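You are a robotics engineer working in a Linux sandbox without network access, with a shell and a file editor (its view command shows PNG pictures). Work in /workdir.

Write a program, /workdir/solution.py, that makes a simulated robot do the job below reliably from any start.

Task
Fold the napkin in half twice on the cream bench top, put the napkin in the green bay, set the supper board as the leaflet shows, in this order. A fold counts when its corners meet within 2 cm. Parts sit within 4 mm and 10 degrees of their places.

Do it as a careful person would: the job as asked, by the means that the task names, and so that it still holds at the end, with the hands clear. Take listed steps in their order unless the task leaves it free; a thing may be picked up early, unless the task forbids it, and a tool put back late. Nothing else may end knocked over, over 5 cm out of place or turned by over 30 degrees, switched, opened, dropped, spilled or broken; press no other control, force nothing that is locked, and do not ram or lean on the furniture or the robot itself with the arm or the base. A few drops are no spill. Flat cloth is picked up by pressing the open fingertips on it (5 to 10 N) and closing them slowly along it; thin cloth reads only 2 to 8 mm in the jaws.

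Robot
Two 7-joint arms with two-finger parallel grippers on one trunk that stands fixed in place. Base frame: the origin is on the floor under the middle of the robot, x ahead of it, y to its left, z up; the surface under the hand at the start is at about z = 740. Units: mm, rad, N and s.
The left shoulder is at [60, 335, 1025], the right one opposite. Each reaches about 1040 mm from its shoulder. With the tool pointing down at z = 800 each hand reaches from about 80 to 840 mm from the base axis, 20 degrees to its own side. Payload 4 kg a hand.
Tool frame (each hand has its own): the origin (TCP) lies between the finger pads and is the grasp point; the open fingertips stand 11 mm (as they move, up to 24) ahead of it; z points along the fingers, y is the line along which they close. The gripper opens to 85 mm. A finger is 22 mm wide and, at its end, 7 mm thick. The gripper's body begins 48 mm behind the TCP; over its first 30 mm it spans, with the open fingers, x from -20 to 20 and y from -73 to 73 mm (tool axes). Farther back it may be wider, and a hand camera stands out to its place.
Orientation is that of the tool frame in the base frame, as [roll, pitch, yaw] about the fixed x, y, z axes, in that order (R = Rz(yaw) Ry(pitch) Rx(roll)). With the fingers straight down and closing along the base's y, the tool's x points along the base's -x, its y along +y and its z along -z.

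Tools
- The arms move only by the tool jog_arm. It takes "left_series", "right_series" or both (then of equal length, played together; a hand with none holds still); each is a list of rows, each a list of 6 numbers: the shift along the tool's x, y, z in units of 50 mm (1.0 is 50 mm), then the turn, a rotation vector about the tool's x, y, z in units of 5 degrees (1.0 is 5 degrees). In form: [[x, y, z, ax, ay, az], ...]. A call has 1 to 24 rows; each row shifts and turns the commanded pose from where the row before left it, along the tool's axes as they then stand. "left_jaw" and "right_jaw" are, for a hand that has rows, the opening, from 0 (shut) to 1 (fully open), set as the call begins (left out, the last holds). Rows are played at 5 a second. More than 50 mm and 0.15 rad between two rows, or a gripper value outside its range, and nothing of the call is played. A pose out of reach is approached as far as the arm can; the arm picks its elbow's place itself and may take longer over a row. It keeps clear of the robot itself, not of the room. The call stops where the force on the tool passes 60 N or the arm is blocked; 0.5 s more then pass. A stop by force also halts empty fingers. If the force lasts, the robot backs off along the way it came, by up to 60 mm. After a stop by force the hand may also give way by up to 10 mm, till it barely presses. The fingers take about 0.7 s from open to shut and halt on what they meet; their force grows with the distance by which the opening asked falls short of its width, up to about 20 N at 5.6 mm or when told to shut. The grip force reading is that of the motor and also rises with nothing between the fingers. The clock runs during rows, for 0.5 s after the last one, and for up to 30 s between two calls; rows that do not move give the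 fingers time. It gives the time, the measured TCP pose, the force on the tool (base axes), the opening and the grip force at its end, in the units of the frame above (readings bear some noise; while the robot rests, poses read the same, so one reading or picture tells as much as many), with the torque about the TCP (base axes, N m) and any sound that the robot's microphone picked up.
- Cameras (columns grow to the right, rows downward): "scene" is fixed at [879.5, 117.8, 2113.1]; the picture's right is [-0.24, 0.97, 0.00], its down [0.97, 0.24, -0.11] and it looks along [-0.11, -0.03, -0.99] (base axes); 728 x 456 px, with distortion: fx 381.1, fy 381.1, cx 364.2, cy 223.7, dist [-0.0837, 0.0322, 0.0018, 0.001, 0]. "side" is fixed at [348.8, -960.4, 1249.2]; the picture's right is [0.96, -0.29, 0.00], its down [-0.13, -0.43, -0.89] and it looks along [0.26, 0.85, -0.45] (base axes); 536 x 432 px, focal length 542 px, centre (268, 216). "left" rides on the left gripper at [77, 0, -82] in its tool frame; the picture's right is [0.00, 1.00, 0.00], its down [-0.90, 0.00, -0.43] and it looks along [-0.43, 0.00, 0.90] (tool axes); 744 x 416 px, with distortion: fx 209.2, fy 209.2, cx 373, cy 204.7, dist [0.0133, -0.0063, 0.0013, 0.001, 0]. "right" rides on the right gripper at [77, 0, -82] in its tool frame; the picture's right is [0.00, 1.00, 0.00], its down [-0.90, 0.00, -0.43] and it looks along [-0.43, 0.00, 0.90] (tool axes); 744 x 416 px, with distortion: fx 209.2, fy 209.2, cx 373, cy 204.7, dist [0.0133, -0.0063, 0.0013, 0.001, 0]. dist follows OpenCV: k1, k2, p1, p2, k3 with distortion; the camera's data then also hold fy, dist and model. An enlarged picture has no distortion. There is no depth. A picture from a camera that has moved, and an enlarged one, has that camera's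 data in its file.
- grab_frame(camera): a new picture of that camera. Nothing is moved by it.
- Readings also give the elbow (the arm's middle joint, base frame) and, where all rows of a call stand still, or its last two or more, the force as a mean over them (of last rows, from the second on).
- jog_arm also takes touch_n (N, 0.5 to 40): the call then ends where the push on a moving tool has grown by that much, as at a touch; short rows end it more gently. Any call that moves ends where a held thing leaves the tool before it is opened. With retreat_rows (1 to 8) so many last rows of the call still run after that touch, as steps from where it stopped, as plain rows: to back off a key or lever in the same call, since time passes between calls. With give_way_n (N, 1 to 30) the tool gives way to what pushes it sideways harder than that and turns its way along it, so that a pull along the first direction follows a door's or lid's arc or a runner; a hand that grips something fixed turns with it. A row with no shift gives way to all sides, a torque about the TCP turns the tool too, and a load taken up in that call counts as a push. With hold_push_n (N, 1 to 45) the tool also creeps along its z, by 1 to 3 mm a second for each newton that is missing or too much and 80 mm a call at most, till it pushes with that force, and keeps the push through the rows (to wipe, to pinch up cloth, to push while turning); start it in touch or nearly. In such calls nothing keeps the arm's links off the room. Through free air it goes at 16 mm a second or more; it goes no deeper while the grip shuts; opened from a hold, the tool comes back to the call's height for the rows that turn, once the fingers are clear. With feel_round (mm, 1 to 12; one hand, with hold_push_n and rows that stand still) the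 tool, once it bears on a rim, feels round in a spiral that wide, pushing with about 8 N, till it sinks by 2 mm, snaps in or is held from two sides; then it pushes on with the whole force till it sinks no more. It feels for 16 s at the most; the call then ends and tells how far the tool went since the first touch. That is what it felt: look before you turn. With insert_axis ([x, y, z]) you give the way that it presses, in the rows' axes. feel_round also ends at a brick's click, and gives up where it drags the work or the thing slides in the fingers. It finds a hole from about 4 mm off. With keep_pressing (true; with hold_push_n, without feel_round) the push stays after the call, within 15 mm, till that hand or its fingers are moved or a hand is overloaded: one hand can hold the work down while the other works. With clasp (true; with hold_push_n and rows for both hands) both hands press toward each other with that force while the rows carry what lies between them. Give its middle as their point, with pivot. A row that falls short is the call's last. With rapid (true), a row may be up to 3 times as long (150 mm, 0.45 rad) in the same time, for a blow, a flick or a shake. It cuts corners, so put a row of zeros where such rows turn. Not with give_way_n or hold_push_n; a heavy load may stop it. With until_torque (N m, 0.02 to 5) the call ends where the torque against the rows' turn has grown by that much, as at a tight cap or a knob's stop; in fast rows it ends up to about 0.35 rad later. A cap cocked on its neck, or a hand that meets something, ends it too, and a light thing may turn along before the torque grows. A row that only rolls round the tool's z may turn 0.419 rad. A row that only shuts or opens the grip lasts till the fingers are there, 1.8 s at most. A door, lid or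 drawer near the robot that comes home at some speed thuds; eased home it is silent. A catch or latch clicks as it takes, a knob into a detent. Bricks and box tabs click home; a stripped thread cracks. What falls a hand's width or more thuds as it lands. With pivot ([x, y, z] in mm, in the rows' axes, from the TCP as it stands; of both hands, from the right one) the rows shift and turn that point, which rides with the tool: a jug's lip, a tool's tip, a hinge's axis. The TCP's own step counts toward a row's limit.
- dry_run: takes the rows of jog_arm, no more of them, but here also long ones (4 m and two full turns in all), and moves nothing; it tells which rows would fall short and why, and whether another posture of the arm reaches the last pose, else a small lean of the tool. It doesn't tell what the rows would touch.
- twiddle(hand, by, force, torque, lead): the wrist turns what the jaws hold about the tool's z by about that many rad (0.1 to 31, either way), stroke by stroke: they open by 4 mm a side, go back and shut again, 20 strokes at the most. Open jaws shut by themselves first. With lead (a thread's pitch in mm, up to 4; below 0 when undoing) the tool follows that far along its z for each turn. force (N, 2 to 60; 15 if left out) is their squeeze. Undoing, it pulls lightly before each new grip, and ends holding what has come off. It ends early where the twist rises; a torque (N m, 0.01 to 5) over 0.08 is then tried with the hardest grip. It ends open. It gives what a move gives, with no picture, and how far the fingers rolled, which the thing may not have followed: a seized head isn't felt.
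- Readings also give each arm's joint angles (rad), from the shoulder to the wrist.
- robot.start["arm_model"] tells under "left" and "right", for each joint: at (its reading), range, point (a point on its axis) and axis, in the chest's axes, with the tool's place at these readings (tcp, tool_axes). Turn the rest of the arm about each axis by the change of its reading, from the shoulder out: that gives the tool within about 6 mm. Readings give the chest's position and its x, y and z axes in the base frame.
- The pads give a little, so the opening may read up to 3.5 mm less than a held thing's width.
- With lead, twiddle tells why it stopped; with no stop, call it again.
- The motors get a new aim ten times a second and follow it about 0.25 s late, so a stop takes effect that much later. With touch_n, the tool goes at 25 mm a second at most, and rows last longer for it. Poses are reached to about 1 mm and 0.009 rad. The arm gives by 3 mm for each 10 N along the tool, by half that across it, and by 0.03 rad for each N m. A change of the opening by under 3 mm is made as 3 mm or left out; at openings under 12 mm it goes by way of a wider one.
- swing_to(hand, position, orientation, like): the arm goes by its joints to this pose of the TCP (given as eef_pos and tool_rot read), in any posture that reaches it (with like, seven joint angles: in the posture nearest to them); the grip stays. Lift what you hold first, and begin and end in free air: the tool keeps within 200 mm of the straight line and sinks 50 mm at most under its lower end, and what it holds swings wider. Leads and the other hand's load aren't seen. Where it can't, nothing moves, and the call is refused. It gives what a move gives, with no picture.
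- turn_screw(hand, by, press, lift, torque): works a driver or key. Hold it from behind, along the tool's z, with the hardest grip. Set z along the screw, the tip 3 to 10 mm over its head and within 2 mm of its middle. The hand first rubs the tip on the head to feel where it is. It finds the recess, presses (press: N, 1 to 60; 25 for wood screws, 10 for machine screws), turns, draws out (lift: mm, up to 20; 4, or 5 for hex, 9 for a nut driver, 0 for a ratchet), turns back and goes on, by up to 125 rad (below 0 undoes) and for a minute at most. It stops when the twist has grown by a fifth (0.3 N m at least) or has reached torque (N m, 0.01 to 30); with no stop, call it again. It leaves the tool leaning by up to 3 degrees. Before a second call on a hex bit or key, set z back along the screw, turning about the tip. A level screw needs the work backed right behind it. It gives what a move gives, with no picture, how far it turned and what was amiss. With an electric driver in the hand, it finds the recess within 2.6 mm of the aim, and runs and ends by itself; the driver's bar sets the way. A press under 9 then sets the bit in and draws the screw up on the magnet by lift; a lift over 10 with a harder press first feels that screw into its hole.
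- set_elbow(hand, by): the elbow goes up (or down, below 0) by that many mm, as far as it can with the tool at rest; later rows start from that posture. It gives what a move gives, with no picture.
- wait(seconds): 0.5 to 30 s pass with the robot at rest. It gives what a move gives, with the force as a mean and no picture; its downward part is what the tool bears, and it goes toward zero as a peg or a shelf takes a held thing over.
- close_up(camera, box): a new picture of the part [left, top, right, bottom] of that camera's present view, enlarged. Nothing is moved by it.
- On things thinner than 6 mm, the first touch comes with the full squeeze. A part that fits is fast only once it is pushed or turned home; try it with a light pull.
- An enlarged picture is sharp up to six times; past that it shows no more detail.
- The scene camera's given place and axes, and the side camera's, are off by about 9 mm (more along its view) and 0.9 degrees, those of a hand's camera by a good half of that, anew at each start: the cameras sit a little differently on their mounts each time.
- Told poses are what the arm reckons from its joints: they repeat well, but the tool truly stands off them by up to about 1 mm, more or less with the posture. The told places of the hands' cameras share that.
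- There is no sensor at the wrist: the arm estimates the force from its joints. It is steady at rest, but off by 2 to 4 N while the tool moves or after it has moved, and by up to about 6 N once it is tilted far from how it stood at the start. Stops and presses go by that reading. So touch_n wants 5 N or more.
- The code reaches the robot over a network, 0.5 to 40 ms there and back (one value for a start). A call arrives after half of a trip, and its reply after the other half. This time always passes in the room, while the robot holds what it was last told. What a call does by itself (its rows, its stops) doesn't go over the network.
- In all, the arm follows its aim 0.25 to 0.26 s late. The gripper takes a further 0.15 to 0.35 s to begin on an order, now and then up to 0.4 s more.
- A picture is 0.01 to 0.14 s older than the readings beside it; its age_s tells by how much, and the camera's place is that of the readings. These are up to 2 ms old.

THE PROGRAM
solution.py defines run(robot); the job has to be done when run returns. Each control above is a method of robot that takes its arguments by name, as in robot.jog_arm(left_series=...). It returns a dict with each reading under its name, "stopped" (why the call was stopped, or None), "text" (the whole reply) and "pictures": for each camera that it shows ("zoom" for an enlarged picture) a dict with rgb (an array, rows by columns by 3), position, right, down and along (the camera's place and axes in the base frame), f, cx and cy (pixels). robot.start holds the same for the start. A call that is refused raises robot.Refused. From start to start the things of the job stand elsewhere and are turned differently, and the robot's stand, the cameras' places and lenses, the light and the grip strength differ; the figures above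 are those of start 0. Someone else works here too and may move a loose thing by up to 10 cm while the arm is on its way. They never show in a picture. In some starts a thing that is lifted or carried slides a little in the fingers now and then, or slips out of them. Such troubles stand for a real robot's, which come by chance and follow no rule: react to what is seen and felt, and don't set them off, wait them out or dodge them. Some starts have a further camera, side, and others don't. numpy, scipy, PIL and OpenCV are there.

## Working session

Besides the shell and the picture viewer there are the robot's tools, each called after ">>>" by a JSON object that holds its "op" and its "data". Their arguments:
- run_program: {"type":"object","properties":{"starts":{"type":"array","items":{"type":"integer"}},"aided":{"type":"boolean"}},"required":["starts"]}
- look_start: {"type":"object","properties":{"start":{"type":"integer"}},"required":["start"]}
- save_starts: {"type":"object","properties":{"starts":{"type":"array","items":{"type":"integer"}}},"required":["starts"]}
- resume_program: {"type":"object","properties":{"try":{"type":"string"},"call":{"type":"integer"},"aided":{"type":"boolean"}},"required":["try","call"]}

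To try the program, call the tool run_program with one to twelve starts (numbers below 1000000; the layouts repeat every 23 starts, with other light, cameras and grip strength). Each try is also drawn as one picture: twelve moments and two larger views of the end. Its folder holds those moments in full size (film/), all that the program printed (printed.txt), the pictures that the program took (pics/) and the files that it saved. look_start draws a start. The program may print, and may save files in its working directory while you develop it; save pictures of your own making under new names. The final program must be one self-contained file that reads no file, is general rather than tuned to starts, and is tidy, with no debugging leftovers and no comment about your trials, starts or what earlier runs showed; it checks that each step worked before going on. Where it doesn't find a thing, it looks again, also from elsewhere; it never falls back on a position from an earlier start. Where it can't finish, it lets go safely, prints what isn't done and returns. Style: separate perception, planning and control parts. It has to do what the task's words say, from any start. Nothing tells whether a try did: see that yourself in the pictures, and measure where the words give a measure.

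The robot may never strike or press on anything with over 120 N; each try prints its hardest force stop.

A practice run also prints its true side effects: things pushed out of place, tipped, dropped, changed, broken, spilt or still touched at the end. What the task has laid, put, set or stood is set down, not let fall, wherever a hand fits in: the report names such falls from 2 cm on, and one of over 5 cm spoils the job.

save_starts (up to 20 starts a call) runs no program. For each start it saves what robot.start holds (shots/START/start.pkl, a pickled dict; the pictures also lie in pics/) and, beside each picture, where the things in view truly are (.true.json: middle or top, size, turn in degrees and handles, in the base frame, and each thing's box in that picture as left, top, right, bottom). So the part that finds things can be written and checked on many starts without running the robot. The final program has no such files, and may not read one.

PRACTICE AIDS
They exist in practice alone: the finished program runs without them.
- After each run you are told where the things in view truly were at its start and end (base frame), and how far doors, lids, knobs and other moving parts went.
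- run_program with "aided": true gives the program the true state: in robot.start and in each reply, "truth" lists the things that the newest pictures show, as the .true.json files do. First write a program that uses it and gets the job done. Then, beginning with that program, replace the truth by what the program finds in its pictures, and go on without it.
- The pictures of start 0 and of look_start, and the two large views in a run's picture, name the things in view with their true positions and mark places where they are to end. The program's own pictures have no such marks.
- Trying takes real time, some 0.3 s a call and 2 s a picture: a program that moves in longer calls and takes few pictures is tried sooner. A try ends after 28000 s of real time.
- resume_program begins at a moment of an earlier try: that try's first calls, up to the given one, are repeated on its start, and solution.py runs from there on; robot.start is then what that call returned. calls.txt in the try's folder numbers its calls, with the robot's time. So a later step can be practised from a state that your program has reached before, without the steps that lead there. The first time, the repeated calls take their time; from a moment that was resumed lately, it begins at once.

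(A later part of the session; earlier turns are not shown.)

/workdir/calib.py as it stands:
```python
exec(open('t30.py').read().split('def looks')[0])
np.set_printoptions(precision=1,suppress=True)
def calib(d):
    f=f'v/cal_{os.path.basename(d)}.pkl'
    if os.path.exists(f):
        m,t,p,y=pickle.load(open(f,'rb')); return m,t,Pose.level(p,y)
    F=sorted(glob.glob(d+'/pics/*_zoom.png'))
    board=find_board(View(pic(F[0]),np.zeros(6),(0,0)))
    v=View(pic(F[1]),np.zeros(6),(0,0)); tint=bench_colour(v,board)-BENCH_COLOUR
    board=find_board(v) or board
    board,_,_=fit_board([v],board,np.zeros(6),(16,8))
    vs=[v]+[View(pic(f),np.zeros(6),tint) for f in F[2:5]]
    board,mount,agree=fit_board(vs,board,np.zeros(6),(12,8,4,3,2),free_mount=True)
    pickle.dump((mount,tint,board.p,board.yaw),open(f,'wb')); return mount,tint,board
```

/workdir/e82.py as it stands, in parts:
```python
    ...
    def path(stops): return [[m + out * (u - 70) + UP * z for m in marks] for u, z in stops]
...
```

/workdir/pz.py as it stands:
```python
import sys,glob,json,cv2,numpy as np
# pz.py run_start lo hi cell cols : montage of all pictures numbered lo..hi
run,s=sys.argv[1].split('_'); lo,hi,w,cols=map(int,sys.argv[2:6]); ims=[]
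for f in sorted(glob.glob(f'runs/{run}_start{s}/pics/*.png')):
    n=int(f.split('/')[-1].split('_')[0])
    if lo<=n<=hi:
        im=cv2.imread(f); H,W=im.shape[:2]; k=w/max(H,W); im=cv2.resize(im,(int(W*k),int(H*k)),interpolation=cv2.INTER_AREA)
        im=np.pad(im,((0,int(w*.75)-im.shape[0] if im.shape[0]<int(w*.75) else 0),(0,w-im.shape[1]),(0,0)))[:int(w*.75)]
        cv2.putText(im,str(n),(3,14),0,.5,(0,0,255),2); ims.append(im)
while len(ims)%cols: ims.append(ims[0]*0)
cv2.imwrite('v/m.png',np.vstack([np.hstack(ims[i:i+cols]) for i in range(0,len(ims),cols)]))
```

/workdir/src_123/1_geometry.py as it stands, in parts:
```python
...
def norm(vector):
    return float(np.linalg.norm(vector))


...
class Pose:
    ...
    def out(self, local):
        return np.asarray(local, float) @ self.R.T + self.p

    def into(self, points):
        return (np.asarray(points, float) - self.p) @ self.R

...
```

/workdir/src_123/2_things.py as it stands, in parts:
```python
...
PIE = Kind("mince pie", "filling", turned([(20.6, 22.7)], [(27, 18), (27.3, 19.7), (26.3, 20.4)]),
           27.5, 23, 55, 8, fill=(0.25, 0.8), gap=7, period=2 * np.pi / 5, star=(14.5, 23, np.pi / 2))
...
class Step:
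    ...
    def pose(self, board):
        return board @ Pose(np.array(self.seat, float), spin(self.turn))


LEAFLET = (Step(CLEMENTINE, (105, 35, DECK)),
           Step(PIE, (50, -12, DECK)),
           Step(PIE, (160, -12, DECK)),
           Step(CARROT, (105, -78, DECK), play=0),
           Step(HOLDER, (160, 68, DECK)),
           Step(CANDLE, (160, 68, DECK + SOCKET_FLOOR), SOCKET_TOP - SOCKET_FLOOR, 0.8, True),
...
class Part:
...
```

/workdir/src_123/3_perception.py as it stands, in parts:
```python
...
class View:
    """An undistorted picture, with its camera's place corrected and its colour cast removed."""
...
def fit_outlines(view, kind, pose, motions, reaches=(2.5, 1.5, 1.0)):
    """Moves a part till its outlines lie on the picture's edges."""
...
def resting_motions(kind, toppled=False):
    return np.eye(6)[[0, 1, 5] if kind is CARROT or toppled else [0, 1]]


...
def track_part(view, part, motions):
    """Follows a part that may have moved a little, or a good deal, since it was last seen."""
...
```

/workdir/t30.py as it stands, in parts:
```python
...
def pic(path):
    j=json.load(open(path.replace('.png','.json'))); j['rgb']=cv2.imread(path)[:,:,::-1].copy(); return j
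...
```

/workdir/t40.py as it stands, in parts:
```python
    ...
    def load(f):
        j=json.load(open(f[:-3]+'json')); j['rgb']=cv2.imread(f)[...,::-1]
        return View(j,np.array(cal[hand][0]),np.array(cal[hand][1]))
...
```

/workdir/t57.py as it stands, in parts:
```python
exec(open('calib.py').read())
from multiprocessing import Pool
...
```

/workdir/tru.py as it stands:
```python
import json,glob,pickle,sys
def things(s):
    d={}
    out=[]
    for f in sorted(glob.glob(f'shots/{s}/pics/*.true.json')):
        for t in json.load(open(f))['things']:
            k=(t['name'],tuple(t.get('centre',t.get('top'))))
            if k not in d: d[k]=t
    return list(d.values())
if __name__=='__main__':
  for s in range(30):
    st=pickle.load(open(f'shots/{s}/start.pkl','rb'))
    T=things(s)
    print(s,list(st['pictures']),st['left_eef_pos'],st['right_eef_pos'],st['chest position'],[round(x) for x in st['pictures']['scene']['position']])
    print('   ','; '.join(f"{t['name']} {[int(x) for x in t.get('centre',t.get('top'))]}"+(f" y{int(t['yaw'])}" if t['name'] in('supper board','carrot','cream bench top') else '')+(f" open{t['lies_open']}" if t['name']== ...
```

```bash
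cd /workdir; sed -n 150,454p src/3_perception.py
```

```text
def board_edges():
    """Rows of x, y, outward normal, upper and lower height along the board's upright faces."""
    rows = []

    def circle(x, y, radius, sign):
        for normal in lathe(((1, 0),), 40)[:, :2]:
            rows.append([*([x, y] + radius * normal), *(sign * normal), DECK + RIM - 0.4, DECK])

    def box(x, y, half, sign, upper, lower, sides=((1, 0), (0, 1), (-1, 0), (0, -1))):
        for normal in np.array(sides):
            count = int(np.abs(normal[::-1]) @ half / 3.5)
            for along in np.linspace(-0.85, 0.85, count):
                rows.append([*([x, y] + (normal + along * normal[::-1]) * half),
                             *(sign * normal), upper, lower])

    for x, y, radius in SEAT_RINGS:
        circle(x, y, radius, -1)
        circle(x, y, radius + 3.4, 1)
    box(*SLOT[:2], np.array(SLOT[2:]), -1, DECK + RIM - 0.5, DECK)
    box(*SLOT[:2], np.array(SLOT[2:]) + 3, 1, DECK + RIM - 0.5, DECK)
    box(*BAY_MIDDLE[:2], np.full(2, BAY_HALF), -1, BAY_WALL - 1.5, DECK)
    box(*BAY_MIDDLE[:2], np.full(2, BAY_HALF + 5.7), 1, BAY_WALL - 1.5, DECK, ((1, 0),))
    box(0, 0, np.array(BOARD_HALF), 1, DECK - 2, 0.7)
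    return np.array(rows)


BOARD_EDGES = board_edges()


def edge_points(view, board, edges):
    """Where these faces end against the paler surface beside them, and their normals."""
    points = board.out(edges[:, [0, 1, 4]])
    normals = np.c_[edges[:, 2:4], np.zeros(len(edges))] @ board.R.T
    facing = ((view.told.p - points) * normals).sum(1) > 0
    points[facing, 2] = TOP + edges[facing, 5]
    return points, normals


def snap_edges(view, board, reach):
    """The board's edges that show within reach of where they should, and their pixels."""
    points, normals = edge_points(view, board, BOARD_EDGES)
    steps, step = np.linspace(-reach, reach, 31, retstep=True)
    profile = view.sample(view.red, points[:, None] + normals[:, None] * steps[:, None])
    half = max(1, int(round(0.6 / step)))
    drop = np.nan_to_num(profile[:, :-2 * half] - profile[:, 2 * half:])
    index = drop[:, 1:-1].argmax(1) + 1
    before, peak, after = (drop[np.arange(len(drop)), index + k] for k in (-1, 0, 1))
    fine = np.clip((before - after) / (2 * (before - 2 * peak + after) - 1e-9), -1, 1)
    found = (np.isfinite(profile).all(1) & (peak > 0.04) & (peak >= np.maximum(before, after))
             & (profile.max(1) > 0.2) & (profile.max(1) < 0.6))
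    pixels = view.project(points + normals * (steps[index + half] + fine * step)[:, None])
    return BOARD_EDGES[found], pixels[found]


def fit_board(views, board, mount, reaches, free_board=True, free_mount=False):
    """Fits the board's pose, the camera's mount, or both to the edges in these views.

    Returns the board, the mount and how many edge points agree with them.
    """
    state = np.r_[board.p[:2], board.yaw * LEVER, mount]
    free = np.r_[[free_board] * 3, [free_mount] * 6]
    agree = 0

    def apply(values):
        state[free] = values
        for view in views:
            view.remount(state[3:])
        return Pose.level(state[:2], state[2] / LEVER)

    def misses(values, matches):
        pose, out = apply(values), []
        for view, (edges, pixels) in zip(views, matches):
            points, normals = edge_points(view, pose, edges)
            out.append(((view.ground(pixels, points[:, 2]) - points) * normals).sum(1))
        return np.concatenate(out)

    for reach in reaches:
        board = apply(state[free])
        matches = [snap_edges(view, board, reach) for view in views]
        if sum(len(edges) for edges, _ in matches) < 40:
            return board, state[3:], 0
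        fit = least_squares(misses, state[free], args=(matches,), loss="cauchy",
                            f_scale=reach / 6, max_nfev=10)
        board, agree = apply(fit.x), int(np.sum(np.abs(fit.fun) < 0.5))
    return board, state[3:], agree


# ---------------------------------------------------------------- loose parts

COMPASS = lathe(((1, 0),), 48)[:, :2]


@dataclass
class Blob:
    """A patch of one colour: how far it extends each way, in pixels."""
    extent: np.ndarray
    middle: np.ndarray
    area: float
    fill: float


def blobs(view, kind):
    """The patches of a kind's colour in a view; scraps that lie close together count as one."""
    pixel = (view.eye.p[2] - TOP) / view.f
    mask = cv2.morphologyEx(view.mask(kind.colour), cv2.MORPH_OPEN, disc(min(5, 1.2 / pixel)))
    count, labels, boxes, _ = cv2.connectedComponentsWithStats(cv2.dilate(mask, disc(kind.gap / pixel)))
    found = []
    for label in range(1, count):
        if boxes[label, cv2.CC_STAT_AREA] * pixel ** 2 < 100:
            continue
        pixels = cv2.findNonZero(mask * (labels == label))
        hull = cv2.convexHull(pixels)
        moments = cv2.moments(hull)
        if moments["m00"] * pixel ** 2 > 80:
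            found.append(Blob((hull[:, 0] @ COMPASS.T).max(0) + 0.5,
                              np.array([moments["m10"], moments["m01"]]) / moments["m00"],
                              moments["m00"], min(1.0, len(pixels) / moments["m00"])))
    return found


def nudged(kind, pose, motions, amounts):
    """The pose after so much of each motion: a shift and a turn about the part's middle."""
    twist = amounts @ motions
    middle, turn = pose.out(kind.pieces[0].mean(0)), rot(twist[3:] / 50)
    return Pose(middle + turn @ (pose.p - middle) + twist[:3], turn @ pose.R)


def fit_blob(view, kind, pose, blob, motions):
    """Moves a part till its patch holds the blob snugly. Returns the pose and the misfit."""
    scale = view.pixel_size(pose.out(kind.pieces[0].mean(0)))

    def misses(amounts):
        points = nudged(kind, pose, motions, amounts).out(kind.pieces[0])
        beyond = ((view.project(points) @ COMPASS.T).max(0) - blob.extent) * scale
        return np.r_[np.where(beyond > 0, np.log1p(np.abs(beyond)), beyond), 0.01 * amounts]

    fit = least_squares(misses, np.zeros(len(motions)), max_nfev=20)
    return nudged(kind, pose, motions, fit.x), float(np.mean(np.abs(fit.fun)))


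def outline(view, points, count=60):
    """Evenly spaced points on the outline of a convex set, and its outward normals there."""
    pixels = view.project(points)
    ring = cv2.convexHull(pixels.astype(np.float32), returnPoints=False)[:, 0]
    ring = np.r_[ring, ring[0]]
    sides = np.diff(pixels[ring], axis=0)
    ends = np.r_[0, np.cumsum(np.linalg.norm(sides, axis=1) + 1e-9)]
    spots = (np.arange(count) + 0.5) / count * ends[-1]
    side = np.searchsorted(ends, spots) - 1
    share = ((spots - ends[side]) / np.diff(ends)[side])[:, None]
    normals = sides[side][:, ::-1] * [1, -1] / np.diff(ends)[side, None]
    return points[ring[side]] * (1 - share) + points[ring[side + 1]] * share, normals


def snap_outlines(view, kind, pose, reach):
    """Points of the part's outlines, their normals, and the strongest edge near each."""
    points, normals = map(np.vstack, zip(*(outline(view, pose.out(piece)) for piece in kind.pieces)))
    scale = view.pixel_size(points.mean(0))
    steps, step = np.linspace(-1, 1, 25, retstep=True)
    span = max(reach / scale, 2.5) + 1
    probes = (view.project(points)[:, None] + normals[:, None] * span * steps[:, None]).astype(np.float32)
    half = max(1, int(round(1 / (span * step))))
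    change = 0
    for image in (view.light, view.red, view.yellow):
        profile = cv2.remap(image, probes[..., 0], probes[..., 1], cv2.INTER_LINEAR, borderValue=np.nan)
        change = change + np.nan_to_num(profile[:, 2 * half:] - profile[:, :-2 * half]) ** 2
    change = np.sqrt(change)
    index = change[:, 1:-1].argmax(1) + 1
    before, peak, after = (change[np.arange(len(change)), index + k] for k in (-1, 0, 1))
    fine = np.clip((before - after) / (2 * (before - 2 * peak + after) - 1e-9), -1, 1)
    found = (peak > 0.045) & (peak >= np.maximum(before, after))
    pixels = view.project(points) + normals * (span * (steps[index + half] + fine * step))[:, None]
    return pose.into(points[found]), normals[found], pixels[found], len(points)


def fit_outlines(view, kind, pose, motions, reaches=(2.5, 1.5, 1.0)):
    """Moves a part till its outlines lie on the picture's edges."""
    scale = view.pixel_size(pose.out(kind.pieces[0].mean(0)))
    support = 0.0
    for reach in reaches:
        local, normals, pixels, count = snap_outlines(view, kind, pose, reach)
        if len(local) < 15:
            return Part(kind, pose)

        def misses(amounts):
            points = nudged(kind, pose, motions, amounts).out(local)
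            return np.r_[((view.project(points) - pixels) * normals).sum(1) * scale, 0.02 * amounts]

        fit = least_squares(misses, np.zeros(len(motions)), loss="cauchy",
                            f_scale=max(reach / 4, scale / 2), max_nfev=12)
        pose = nudged(kind, pose, motions, fit.x)
        support = np.sum(np.abs(fit.fun[:len(local)]) < 0.4 + 0.7 * scale) / count
    return Part(kind, pose, float(support))


def star_turn(view, kind, pose):
    """The turn of a starred part about its z that its stars show, and how clearly they do."""
    radius, height, point = kind.star
    circles = lathe([(radius + offset, height) for offset in (-1, 0, 1)], 120).reshape(3, 120, 3)
    level = view.sample(view.yellow, pose.out(circles)).mean(0)
    if np.isnan(level).mean() > 0.3:
        return 0.0, 0.0
    count = round(2 * np.pi / kind.period)
    wave = np.nan_to_num(level - np.nanmean(level)) @ np.exp(2j * np.pi * count * np.arange(120) / 120)
    return wrap(np.angle(wave) / count - point, kind.period), abs(wave) / 60


def resting_motions(kind, toppled=False):
    return np.eye(6)[[0, 1, 5] if kind is CARROT or toppled else [0, 1]]


def sliding_motions(kind, tool):
    """How a part can be seen to move between a tool's fingers."""
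    shifts = np.c_[tool.R.T, np.zeros((3, 3))]
    return shifts if kind in (CLEMENTINE, CARROT) else np.vstack([shifts, np.r_[0, 0, 0, tool.R[:, 1]]])


def surround(part, margin):
    """Points that enclose a part with this much to spare."""
    return part.pose.out(np.vstack(part.kind.pieces))[::4, None] + lathe(((margin, 0),), 4)


def shows_colour(view, part):
    """Whether the picture has the part's colour where the part is thought to be."""
    hull = cv2.convexHull(view.project(part.pose.out(part.kind.pieces[0])).round().astype(np.int32))
    inside = cv2.fillConvexPoly(np.zeros(view.red.shape, np.uint8), hull, 1) > 0
    return inside.any() and view.mask(part.kind.colour)[inside].mean() > 0.3 * part.kind.fill[0]


def track_part(view, part, motions):
    """Follows a part that may have moved a little, or a good deal, since it was last seen."""
    kind = part.kind
    best = fit_outlines(view, kind, part.pose, motions)
    if best.support < 0.75:
        for blob in blobs(view, kind):
            pose, misfit = fit_blob(view, kind, part.pose, blob, motions)
            if misfit < 1.5 and norm(pose.p - part.pose.p) < 25:
                best = max(best, fit_outlines(view, kind, pose, motions), key=lambda fit: fit.support)
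    return best if best.support > (0.35 if shows_colour(view, best) else 0.65) else None


def with_star_turn(view, part):
    """A resting part turned as its stars show, or None if it should have stars and shows none."""
    if part is None or not part.kind.star:
        return part
    turn, clarity = star_turn(view, part.kind, part.pose)
    return replace(part, pose=Pose(part.pose.p, part.pose.R @ spin(turn))) if clarity > 0.07 else None


def with_ends(view, part):
    """A resting carrot shifted to where its colour ends, since its long sides fit anywhere along it."""
    if part is None or part.kind is not CARROT:
        return part
    lengthwise = np.r_[part.pose.R[:, 0], 0, 0, 0][None]
    fits = [fit_blob(view, CARROT, part.pose, blob, lengthwise)[::-1] for blob in blobs(view, CARROT)]
    return replace(part, pose=min([(1.0, part.pose)] + fits, key=lambda fit: fit[0])[1])


def floor_height(board, point):
    """The height of the surface under a point."""
    return DECK if np.all(np.abs(board.into(point)[:2]) < BOARD_HALF) else 0.0


def find_parts(view, board):
    """The parts that rest the right way up on the bench or the board."""
    found = []
    for kind in KINDS:
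        patch, motions = kind.pieces[0], resting_motions(kind)
        for blob in blobs(view, kind):
            height = floor_height(board, view.ground(blob.middle, TOP + DECK / 2 + patch[:, 2].mean()))
            spot = view.ground(blob.middle, TOP + height + patch[:, 2].mean())
            yaws = [0.0]
            if kind is CARROT:
                widths = blob.extent + np.roll(blob.extent, len(COMPASS) // 2)
                ahead = view.ground(blob.middle + 9 * COMPASS[np.argmax(widths)], spot[2])
                yaws = bearing(ahead - spot) + np.array([0, np.pi])
            guesses = [Pose.level(spot, yaw, height) for yaw in yaws]
            model = view.project(guesses[0].out(patch)).astype(np.float32)
            share = blob.area / max(cv2.contourArea(cv2.convexHull(model)), 1)
            if not (kind.fill[0] <= blob.fill <= kind.fill[1] and 0.5 < share < 1.35):
                continue
            pose, misfit = min((fit_blob(view, kind, guess, blob, motions) for guess in guesses),
                               key=lambda pair: pair[1])
            if misfit < 1.0 + 0.5 * view.pixel_size(spot):
                found.append(with_star_turn(view, fit_outlines(view, kind, pose, motions)))
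    return [part for part in found if part and part.support > part.kind.proof]


def find_toppled(view, board, kind):
    """A part of this kind that lies on its side, or None."""
    patch, motions, found = kind.pieces[0], resting_motions(kind, True), []
    for blob, yaw in product(blobs(view, kind), np.arange(12) * np.pi / 6):
        z = TOP + kind.radius + floor_height(board, view.ground(blob.middle, TOP + kind.radius))
        guess = lying(kind, view.ground(blob.middle, z) + (kind.waist - patch[:, 2].mean()) * toward(yaw), yaw)
        model = view.project(guess.out(patch)).astype(np.float32)
        if 0.4 < blob.area / max(cv2.contourArea(cv2.convexHull(model)), 1) < 1.5:
            pose, misfit = fit_blob(view, kind, guess, blob, motions)
            if misfit < 1.0 + 0.5 * view.pixel_size(pose.p):
                part = fit_outlines(view, kind, pose, motions, (8, 4, 2, 1))
                found.append((part.support - misfit, part))
    part = max(found, key=lambda fit: fit[0], default=(0, None))[1]
    return part if part and part.support > 0.45 else None
```

```bash
cd /workdir; python3 pz.py 124_167 390 457 300 5; ls runs/124_start167/pics | grep png | sed -n '/^3[6-9]/p' | tr '\n' ' '; head -c 600 runs/124_start167/pics/436_zoom.json
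```

```text
360_zoom.png 364_zoom.png 367_zoom.png 370_zoom.png 373_zoom.png 374_zoom.png 385_zoom.png 386_zoom.png 389_zoom.png 390_zoom.png 394_zoom.png {"position": [635.4, -198.4, 873.3], "right": [0.0764, -0.9971, 0.0017], "down": [-0.8984, -0.0682, 0.4337], "along": [-0.4323, -0.0346, -0.901], "f": 772.2, "cx": 379.8, "cy": 150.5, "age_s": 0.086}
```

View /workdir/v/m.png

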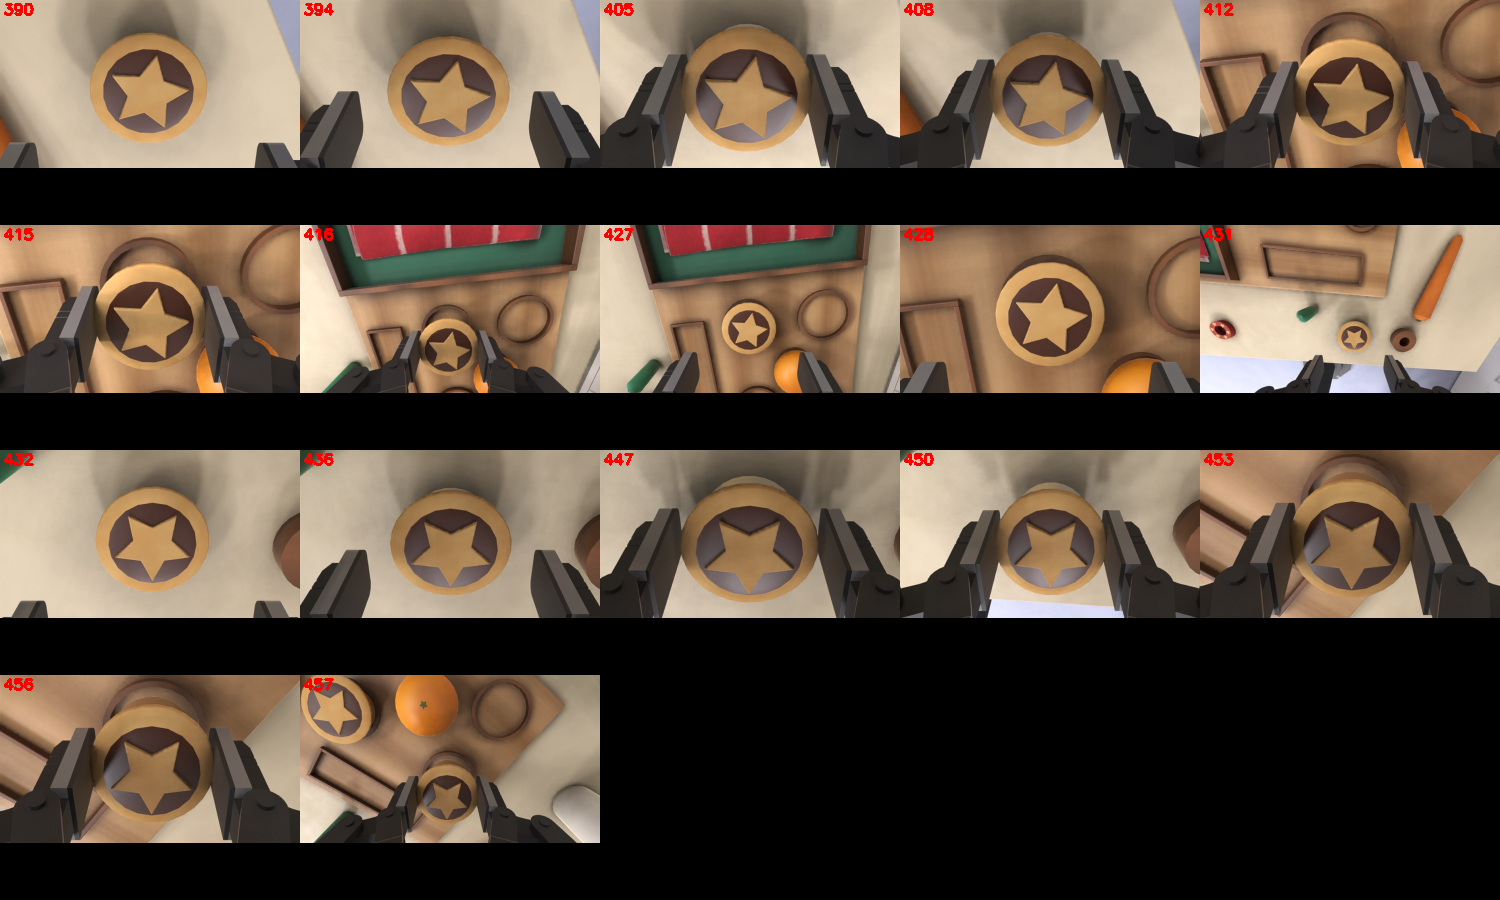

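```bash
cd /workdir; python3 - <<'E'
import cv2,numpy as np
ims=[]
for n in (456,468,469,643,646,647):
    im=cv2.imread(f'runs/124_start167/pics/{n}_zoom.png'); im=cv2.resize(im,(600,int(600*im.shape[0]/im.shape[1]))); im=np.pad(im,((0,max(0,340-im.shape[0])),(0,0),(0,0)))[:340]
    cv2.putText(im,str(n),(3,14),0,.5,(0,0,255),2); ims.append(im)
cv2.imwrite('v/m.png',np.vstack([np.hstack(ims[:3]),np.hstack(ims[3:])]))
E
cat t30.py | head -30; cat devlib.py | head -70
```

```text
# offline: looks of a run (o-lines) -> (line, View, true corners)
import sys,re,os,glob,json,pickle
os.chdir('/workdir'); src=''.join(open(f).read() for f in sorted(glob.glob('src/[1-4]*.py')))
def DBG(*a): pass
exec(compile(src,'src','exec'))
from tru import things
def pic(path):
    j=json.load(open(path.replace('.png','.json'))); j['rgb']=cv2.imread(path)[:,:,::-1].copy(); return j
def looks(d):
    L=open(f'runs/{d}/log.txt').read().split('\n'); s=int(d.split('start')[1])
    b=[t for t in things(s%23) if t['name']=='cream bench top'][0] if s>29 else [t for t in things(s) if t['name']=='cream bench top'][0]
    bench=Pose.level(b['top'],np.radians(b['yaw']+90))
    cal=eval([l for l in L if l.startswith('CAL')][0].split('] = ')[1])
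    calls=open(f'runs/{d}/calls.txt').read().split('\n')
    zs=[int(c.split()[0].rstrip(':.')) for c in calls if 'close_up' in c]; cams=['right' if s%23 in (5,19) else 'left']*len(zs)
    F=sorted(glob.glob(f'runs/{d}/pics/*_zoom.png')); assert len(F)==len(zs),(len(F),len(zs))
    out=[];stage=0
    for l in L:
        w=l.split()
        if w and w[0] in('SPREAD','FOLD1','FOLD2','DONE'): stage={'SPREAD':1,'FOLD1':2,'FOLD2':3,'DONE':4}[w[0]]
        if re.match(r'[og]\d\d ',l):
            n=int([x for x in w if re.match(r'n\d+$',x)][0][1:]); i=min(range(len(zs)),key=lambda i:abs(zs[i]-n))
            C=bench.out(np.array([[float(x) for x in t.split(',')] for t in l.split('|')[1].split()[:4]])) if '|' in l and l.split('|')[1].strip() else None
            out.append(dict(name=w[0],line=l,stage=stage,C=C,view=(lambda i=i:View(pic(F[i]),np.array(cal[cams[i]][0]),cal[cams[i]][1])),bench=bench,cam=cams[i]))
    return out
def ortho(v,fr,half,step):
    pts=grid(fr,half,half,step)[::-1,::-1]
    return np.nan_to_num(np.dstack([v.sample(v.rgb[...,k],pts) for k in (2,1,0)])).astype(np.uint8).copy()
def tile(ims,cols,path='v/m.png'):
    ims=list(ims)
import pickle
LOG = open('log.txt', 'w')
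def DBG(*a): print(*a, file=LOG, flush=True)
LIMIT = [1e9]
class Spy:
    def __init__(s, robot):
        s.r = robot; s.start = dict(robot.start); s.Refused = robot.Refused; s.n = 0; Spy.me = s; s.truth = {}
        s.take(s.start)
        if 'scene' not in s.start['pictures'] or s.start.get('time', 0) > 0:
            s.start['pictures'] = {c: s.grab_frame(camera=c)['pictures'][c] for c in ('scene', 'left', 'right', 'side')}
    def take(s, out):
        s.time = out.get('time', getattr(s, 'time', 0))
        if out.get('truth'):
            s.last = out['truth']
            for t in out['truth']: s.truth[t['name']] = t
    def __getattr__(s, name):
        def call(**k):
            try: out = getattr(s.r, name)(**k)
            except s.Refused as e: DBG('   refused', name, k.get('hand', ''), str(e)[:150]); raise
            s.n += 1; s.take(out)
            if out.get('stopped') and 'as much as was asked' not in out['stopped']: DBG('   STOP', s.n, out['stopped'][11:95])
            if name != 'dry_run':
                odd = {k: v for k, v in out.items() if isinstance(v, str) and k not in ('text', 'stopped') and v and not k.startswith('stopped in')}
                if odd: DBG('   NOTE', s.n, str(odd)[:260])
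            if s.time > LIMIT[0]: LIMIT[0] = 1e9; raise Failure('the dev time limit')
            return out
        return call
def TRUE(kind, pose, tool):
    mid = pose.out([0, 0, kind.height / 2 if kind is not CARROT else 9.3]) if kind is not CANDLE else pose.out([0, 0, 26])
    c = [np.array(t['centre'], float) for t in getattr(Spy.me, 'last', []) if t['name'] == kind.name]
    return ('true', tool.R.T @ (min(c, key=lambda p: norm(p - mid)) - mid)) if c else ''
def true_bench():
    t = Spy.me.truth['cream bench top']; return Pose.level(t['top'], np.radians(t['yaw'] + 90))
def true_corners(): return np.array(Spy.me.truth['napkin']['own_corners'], float) if 'napkin' in Spy.me.truth else np.zeros((4, 3))
SNAP = [0]
def snap(view, centre, yaw, tag='', half=260):
    pts = grid(Pose.level(centre, yaw), half, half, 1.0)[::-1, ::-1]
    im = np.nan_to_num(np.dstack([view.sample(view.rgb[..., k], pts) for k in (2, 1, 0)])).astype(np.uint8).copy()
    if 'napkin' in Spy.me.truth:
        for i, c in enumerate(Pose.level(centre, yaw).into(true_corners())):
            cv2.putText(im, str(i), (int(half - c[1]) + 4 * i - 6, int(half - c[0]) - 4), 0, .45, (255, 0, 0), 1); cv2.circle(im, (int(half - c[1]), int(half - c[0])), 2, (0, 255, 0), -1)
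    cv2.putText(im, tag, (4, 18), 0, .6, (0, 0, 0), 2); cv2.imwrite('o%02d.png' % SNAP[0], im); SNAP[0] += 1
np.set_printoptions(precision=1, suppress=True, legacy='1.25')
def SNAPC(view, c, bench, half=330):
    fr = Pose.level(bench.out([-70, 330, 0]), bench.yaw, 2) if bench.into(c.middle)[1] > 60 else Pose.level(c.middle, bench.yaw, 2)
    pts = grid(fr, half, half, 1.5)[::-1, ::-1]
    im = np.nan_to_num(np.dstack([view.sample(view.rgb[..., k], pts) for k in (2, 1, 0)])).astype(np.uint8).copy()
    f = lambda P: tuple(int(x) for x in ((half - fr.into(P)[:2]) / 1.5)[::-1])
    tips = c.tips(); s = ''
    for t in tips:
        cv2.line(im, f(t.p), f(t.p + 20 * toward(t.outward)), (0, 255, 255), 2); cv2.putText(im, '%d' % (100 * t.lattice), f(t.p + 30 * toward(t.outward)), 0, .6, (0, 0, 0), 2)
    if 'napkin' in Spy.me.truth:
        C = true_corners()
        for i, q in enumerate(C): cv2.circle(im, f(q), 3, (0, 255, 0), -1); cv2.putText(im, str(i), f(q), 0, .6, (255, 0, 0), 2)
        s = ' '.join('%d,%d,%d' % tuple(q) for q in bench.into(C)) + ' ' + ' '.join(f'{i}{j}:{norm(C[i] - C[j]):.0f}' for i in range(4) for j in range(i) if norm(C[i] - C[j]) < 80)
    cv2.imwrite('o%02d.png' % SNAP[0], im); SNAP[0] += 1
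    fr, hf = c.box()
    return 'o%02d t%d n%d %.2f %s box %.0f %.0f | %s' % (SNAP[0] - 1, Spy.me.time, Spy.me.n, c.share, '' if c.whole else 'CUT', *(2 * hf), s)
def GAPS(C): return ' '.join(f'{i}{j}:{norm(C[i] - C[j]):.0f}' for i in range(4) for j in range(i) if norm(C[i] - C[j]) < 80)
def PEEK(rig, hand, bench):
    if 'napkin' not in Spy.me.truth: return ''
    v = rig.look(hand); cv2.imwrite('s%02d.png' % NS[0], v.rgb[::2, ::2, ::-1].astype(np.uint8)); NS[0] += 1
    C = true_corners(); return 's%02d z ' % (NS[0] - 1) + ' '.join('%d' % (q[2] - TOP) for q in C) + ' ' + GAPS(C)
NS = [0]
def SIDEV(rig, point, half=130, tag='', cam='side'):
    if cam not in rig.lenses: cam = 'scene'
    v = rig.look(cam, point + np.array([(sx * half, sy * half, sz * half * 0.6) for sx in (-1, 1) for sy in (-1, 1) for sz in (-1, 1)]) * 0.62)
    if 'napkin' not in Spy.me.truth: return ''
    im = v.rgb[..., ::-1].astype(np.uint8).copy(); C = true_corners()
    for i, q in enumerate(v.project(C)): cv2.putText(im, str(i), tuple(int(x) for x in q), 0, .5, (255, 0, 0), 2)
```

View /workdir/v/m.png

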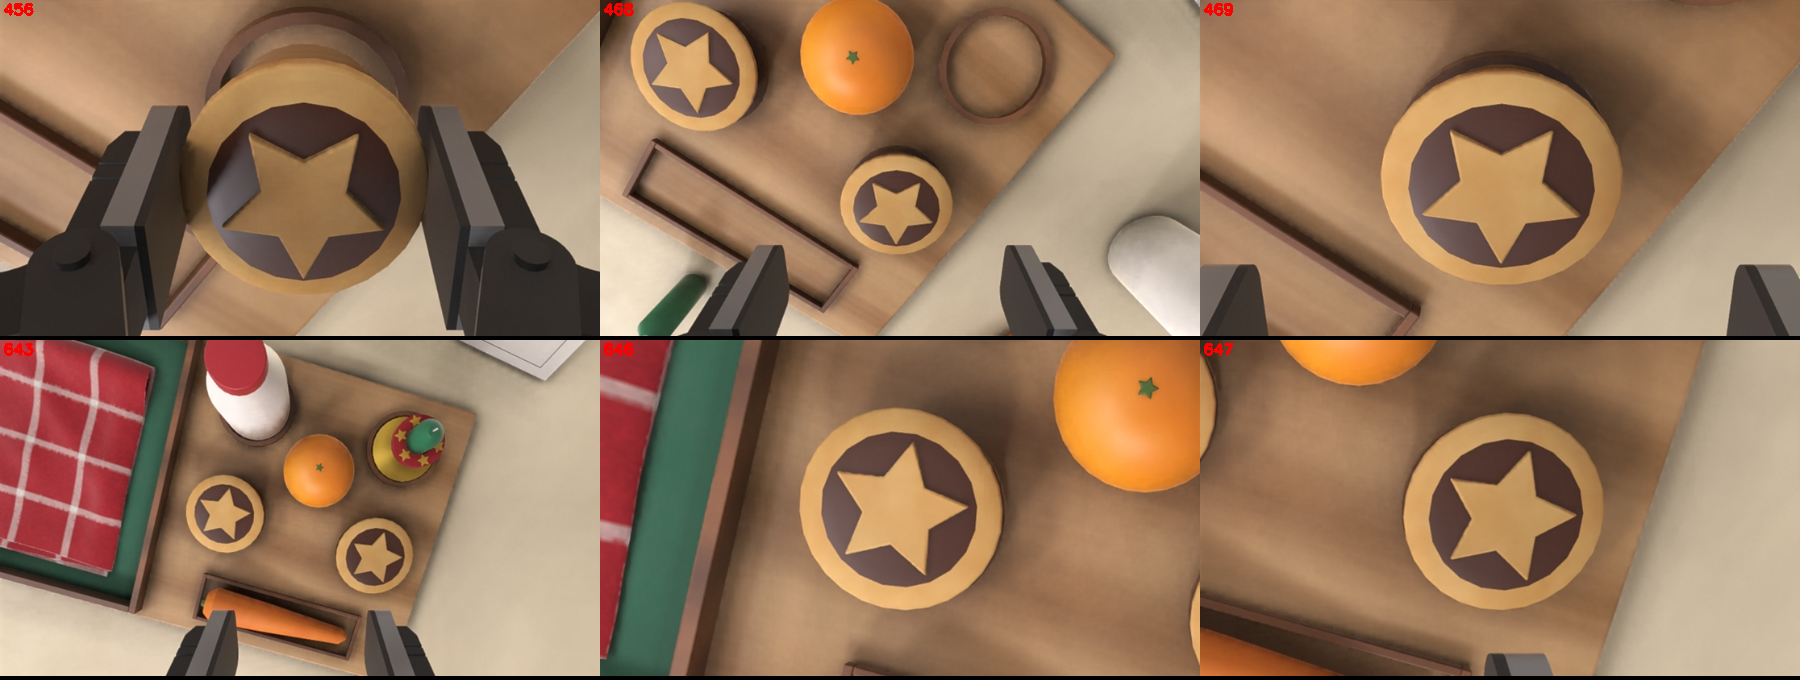

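```bash
cd /workdir; cat > t58.py <<'E'
exec(open('calib.py').read())
from multiprocessing import Pool
def one(d):
    m,t,board=calib(d); out=[]
    F=sorted(glob.glob(d+'/pics/*_zoom.png'))[-80:]
    for f in F:
        j=json.load(open(f.replace('.png','.json')))
        if j['f']<600: continue
        v=None
        for k,st in enumerate(LEAFLET[1:3]):
            seat=st.pose(board); c=seat.out([0,0,20])-np.array(j['position'])
            px=np.array([c@j['right'],c@j['down']])/(c@j['along'])*j['f']+[j['cx'],j['cy']]
            im=cv2.imread(f); H,W=im.shape[:2]
            if norm(px-[W/2,H/2])>25 or norm(c)<150: continue
            v=View(pic(f),m,t)
            a=track_part(v,Part(PIE,seat),resting_motions(PIE))
            if a is None: continue
            b=fit_outlines(v,PIE,a.pose,np.eye(6)[:3]); e=fit_outlines(v,PIE,b.pose,np.eye(6)[:5])
            mid=lambda p:seat.into(p.pose.out([0,0,11.5]))-[0,0,11.5]
            out.append(f"{d[-3:]} {os.path.basename(f)[:3]} pie{k} d{norm(c):.0f} flat {mid(a)[:2]} {a.support:.2f} z {mid(b)} {b.support:.2f} tilt {np.degrees(np.arccos(e.pose.R[2,2])):.1f} {mid(e)} {e.support:.2f}")
    return out
D=sorted(glob.glob('runs/124_start*')+glob.glob('runs/123_start*'))
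with Pool(4) as p:
    for o in p.map(one,D): print('\n'.join(o))
E
nproc; timeout 500 python3 t58.py
```

```text
2
154 590 pie0 d276 flat [-0.7  0.3] 1.00 z [-0.7  0.3  0.3] 1.00 tilt 0.9 [-0.8  0.2 -0.2] 1.00
154 591 pie1 d277 flat [-0.  0.] 1.00 z [-0.1  0.   0.5] 1.00 tilt 0.5 [-0.  -0.   0.3] 1.00
155 633 pie0 d276 flat [-0.1 -0.1] 1.00 z [-0.1 -0.1  0.2] 1.00 tilt 1.2 [-0.3 -0.2 -0.3] 1.00
155 634 pie1 d276 flat [ 0.8 -0.2] 1.00 z [ 0.7 -0.2  0.3] 1.00 tilt 0.6 [ 0.7 -0.3  0.3] 1.00

157 396 pie0 d181 flat [-0.9  0.6] 1.00 z [-0.8  0.7  0.3] 1.00 tilt 1.2 [-1.1  0.4 -0.3] 1.00
157 643 pie0 d276 flat [-0.8  0.8] 1.00 z [-0.8  0.8 -0.1] 1.00 tilt 1.2 [-1.   0.6 -0.5] 1.00
157 644 pie1 d277 flat [-0.4 -0.4] 1.00 z [-0.5 -0.4  0.4] 1.00 tilt 0.7 [-0.4 -0.5  0.1] 1.00
158 354 pie0 d191 flat [1.  0.2] 1.00 z [ 0.9  0.2 -0.3] 1.00 tilt 2.2 [ 0.4  0.  -1.2] 1.00
158 393 pie1 d180 flat [-0.   0.6] 1.00 z [0.1 0.6 0.3] 1.00 tilt 1.2 [-0.4  0.6 -0.4] 1.00
158 570 pie0 d278 flat [0.7 0.4] 1.00 z [ 0.6  0.3 -0.5] 1.00 tilt 2.3 [-0.   0.1 -1.7] 1.00
158 571 pie1 d276 flat [-0.5  1. ] 1.00 z [-0.5  1.  -0.4] 1.00 tilt 0.6 [-0.4  0.9 -0.6] 1.00

160 544 pie1 d277 flat [-0.3 -1.2] 1.00 z [-0.4 -1.2  0.5] 1.00 tilt 0.8 [-0.4 -1.3  0.3] 1.00

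162 600 pie0 d277 flat [ 0.4 -0.4] 1.00 z [ 0.4 -0.4  0. ] 1.00 tilt 0.9 [ 0.3 -0.5 -0.4] 1.00
162 601 pie1 d275 flat [-0.3  0.2] 1.00 z [-0.3  0.2  0.2] 1.00 tilt 0.6 [-0.2  0.1  0. ] 1.00
163 375 pie0 d179 flat [ 0.2 -0.3] 1.00 z [ 0.4 -0.1  0.5] 1.00 tilt 1.1 [ 0.1 -0.4 -0. ] 1.00
163 415 pie1 d180 flat [-0.5 -0.4] 1.00 z [-0.5 -0.2  0.4] 1.00 tilt 1.1 [-0.4 -0.7 -0.2] 1.00
163 595 pie0 d276 flat [ 0.6 -0.4] 1.00 z [ 0.6 -0.4  0. ] 1.00 tilt 0.9 [ 0.4 -0.6 -0.4] 1.00

165 362 pie0 d181 flat [ 0.4 -0.9] 1.00 z [ 0.4 -0.9  0.3] 1.00 tilt 1.0 [ 0.1 -1.1 -0.3] 1.00
165 402 pie1 d185 flat [-0.2  0.9] 1.00 z [-0.2  0.9  0.1] 1.00 tilt 1.0 [-0.2  0.6 -0.4] 1.00
165 581 pie0 d276 flat [ 0.7 -0.2] 1.00 z [ 0.7 -0.2 -0. ] 1.00 tilt 1.1 [ 0.5 -0.3 -0.5] 1.00
165 582 pie1 d277 flat [0.1 0.7] 1.00 z [-0.   0.7  0.6] 1.00 tilt 0.5 [0.  0.6 0.3] 1.00
166 404 pie0 d180 flat [-0.3  0. ] 1.00 z [-0.3  0.   0.1] 1.00 tilt 1.1 [-0.7 -0.1 -0.5] 1.00
166 445 pie1 d180 flat [-0.2 -0.4] 0.99 z [-0.2 -0.5 -0.2] 0.99 tilt 1.1 [-0.1 -1.  -0.9] 0.99
166 643 pie0 d276 flat [-0.4  0.5] 1.00 z [-0.4  0.5 -0.1] 1.00 tilt 1.0 [-0.5  0.3 -0.5] 1.00
166 644 pie1 d276 flat [ 0.2 -1. ] 1.00 z [ 0.3 -1.  -0.1] 1.00 tilt 0.9 [ 0.3 -1.1 -0.4] 1.00
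167 646 pie0 d275 flat [0.1 0.6] 0.97 z [-0.4  0.6 -2.6] 1.00 tilt 2.8 [-0.9  0.7 -3.5] 1.00
168 569 pie0 d276 flat [-0.2  0.3] 1.00 z [-0.1  0.3  0.3] 1.00 tilt 0.8 [-0.2  0.2 -0. ] 1.00
168 570 pie1 d276 flat [-0.1 -0.6] 1.00 z [-0.3 -0.6  0.8] 1.00 tilt 0.8 [-0.1 -0.7  0.5] 1.00
169 399 pie0 d184 flat [-0.8  0.3] 1.00 z [-0.9  0.3  0.2] 1.00 tilt 0.6 [-0.7  0.3 -0.2] 1.00
169 440 pie1 d181 flat [-0.1 -0.8] 1.00 z [-0.1 -0.6  0.4] 1.00 tilt 1.0 [-0.1 -1.  -0.2] 1.00
169 621 pie1 d277 flat [ 0.  -0.8] 1.00 z [-0.1 -0.8  0.6] 1.00 tilt 0.6 [-0.  -0.9  0.4] 1.00
170 667 pie0 d276 flat [0.9 0.3] 1.00 z [ 0.8  0.3 -0.3] 1.00 tilt 1.0 [ 0.6  0.1 -0.7] 1.00
171 373 pie1 d192 flat [-0.2 -0.7] 1.00 z [-0.1 -0.7  0.1] 1.00 tilt 0.8 [-0.2 -0.5 -0.2] 1.00
171 595 pie0 d276 flat [0.2 0.2] 1.00 z [0.3 0.2 0.6] 1.00 tilt 0.8 [0.1 0.2 0.2] 1.00
171 596 pie1 d275 flat [ 0.1 -0.7] 1.00 z [ 0.1 -0.7  0.4] 1.00 tilt 0.8 [ 0.2 -0.7  0.2] 1.00
172 578 pie1 d276 flat [-0.1 -0.3] 1.00 z [-0.2 -0.3  0.5] 1.00 tilt 0.6 [-0.1 -0.3  0.2] 1.00
173 610 pie0 d276 flat [-0.7 -0.7] 1.00 z [-0.6 -0.6  0.3] 1.00 tilt 1.0 [-0.7 -0.8 -0. ] 1.00
173 611 pie1 d277 flat [-0.5 -0.2] 1.00 z [-0.6 -0.2  0.7] 1.00 tilt 0.6 [-0.5 -0.2  0.3] 1.00
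174 577 pie0 d275 flat [1.1 0.1] 1.00 z [1.1 0.1 0. ] 1.00 tilt 1.0 [ 0.9  0.  -0.3] 1.00
174 578 pie1 d276 flat [-0.2 -0.8] 1.00 z [-0.3 -0.7  0.4] 1.00 tilt 0.5 [-0.2 -0.8  0.2] 1.00
175 559 pie1 d184 flat [-0.8 -0. ] 1.00 z [-0.7 -0.3 -0.9] 1.00 tilt 2.2 [-0.6 -1.1 -2. ] 1.00
175 739 pie0 d276 flat [0.1 0.4] 0.76 z [-0.9  0.4 -3.8] 0.99 tilt 5.8 [-1.5 -0.5 -5.3] 1.00
175 740 pie1 d276 flat [-0.6 -0. ] 1.00 z [-0.3 -0.1 -1.6] 1.00 tilt 2.4 [-0.5 -0.4 -1.3] 1.00
176 587 pie0 d275 flat [ 0.6 -0.1] 1.00 z [ 0.5 -0.1 -0.2] 1.00 tilt 0.6 [ 0.4 -0.1 -0.4] 1.00
176 588 pie1 d276 flat [ 0.8 -0.4] 1.00 z [ 0.8 -0.4  0.3] 1.00 tilt 0.6 [ 0.9 -0.4 -0. ] 1.00
```

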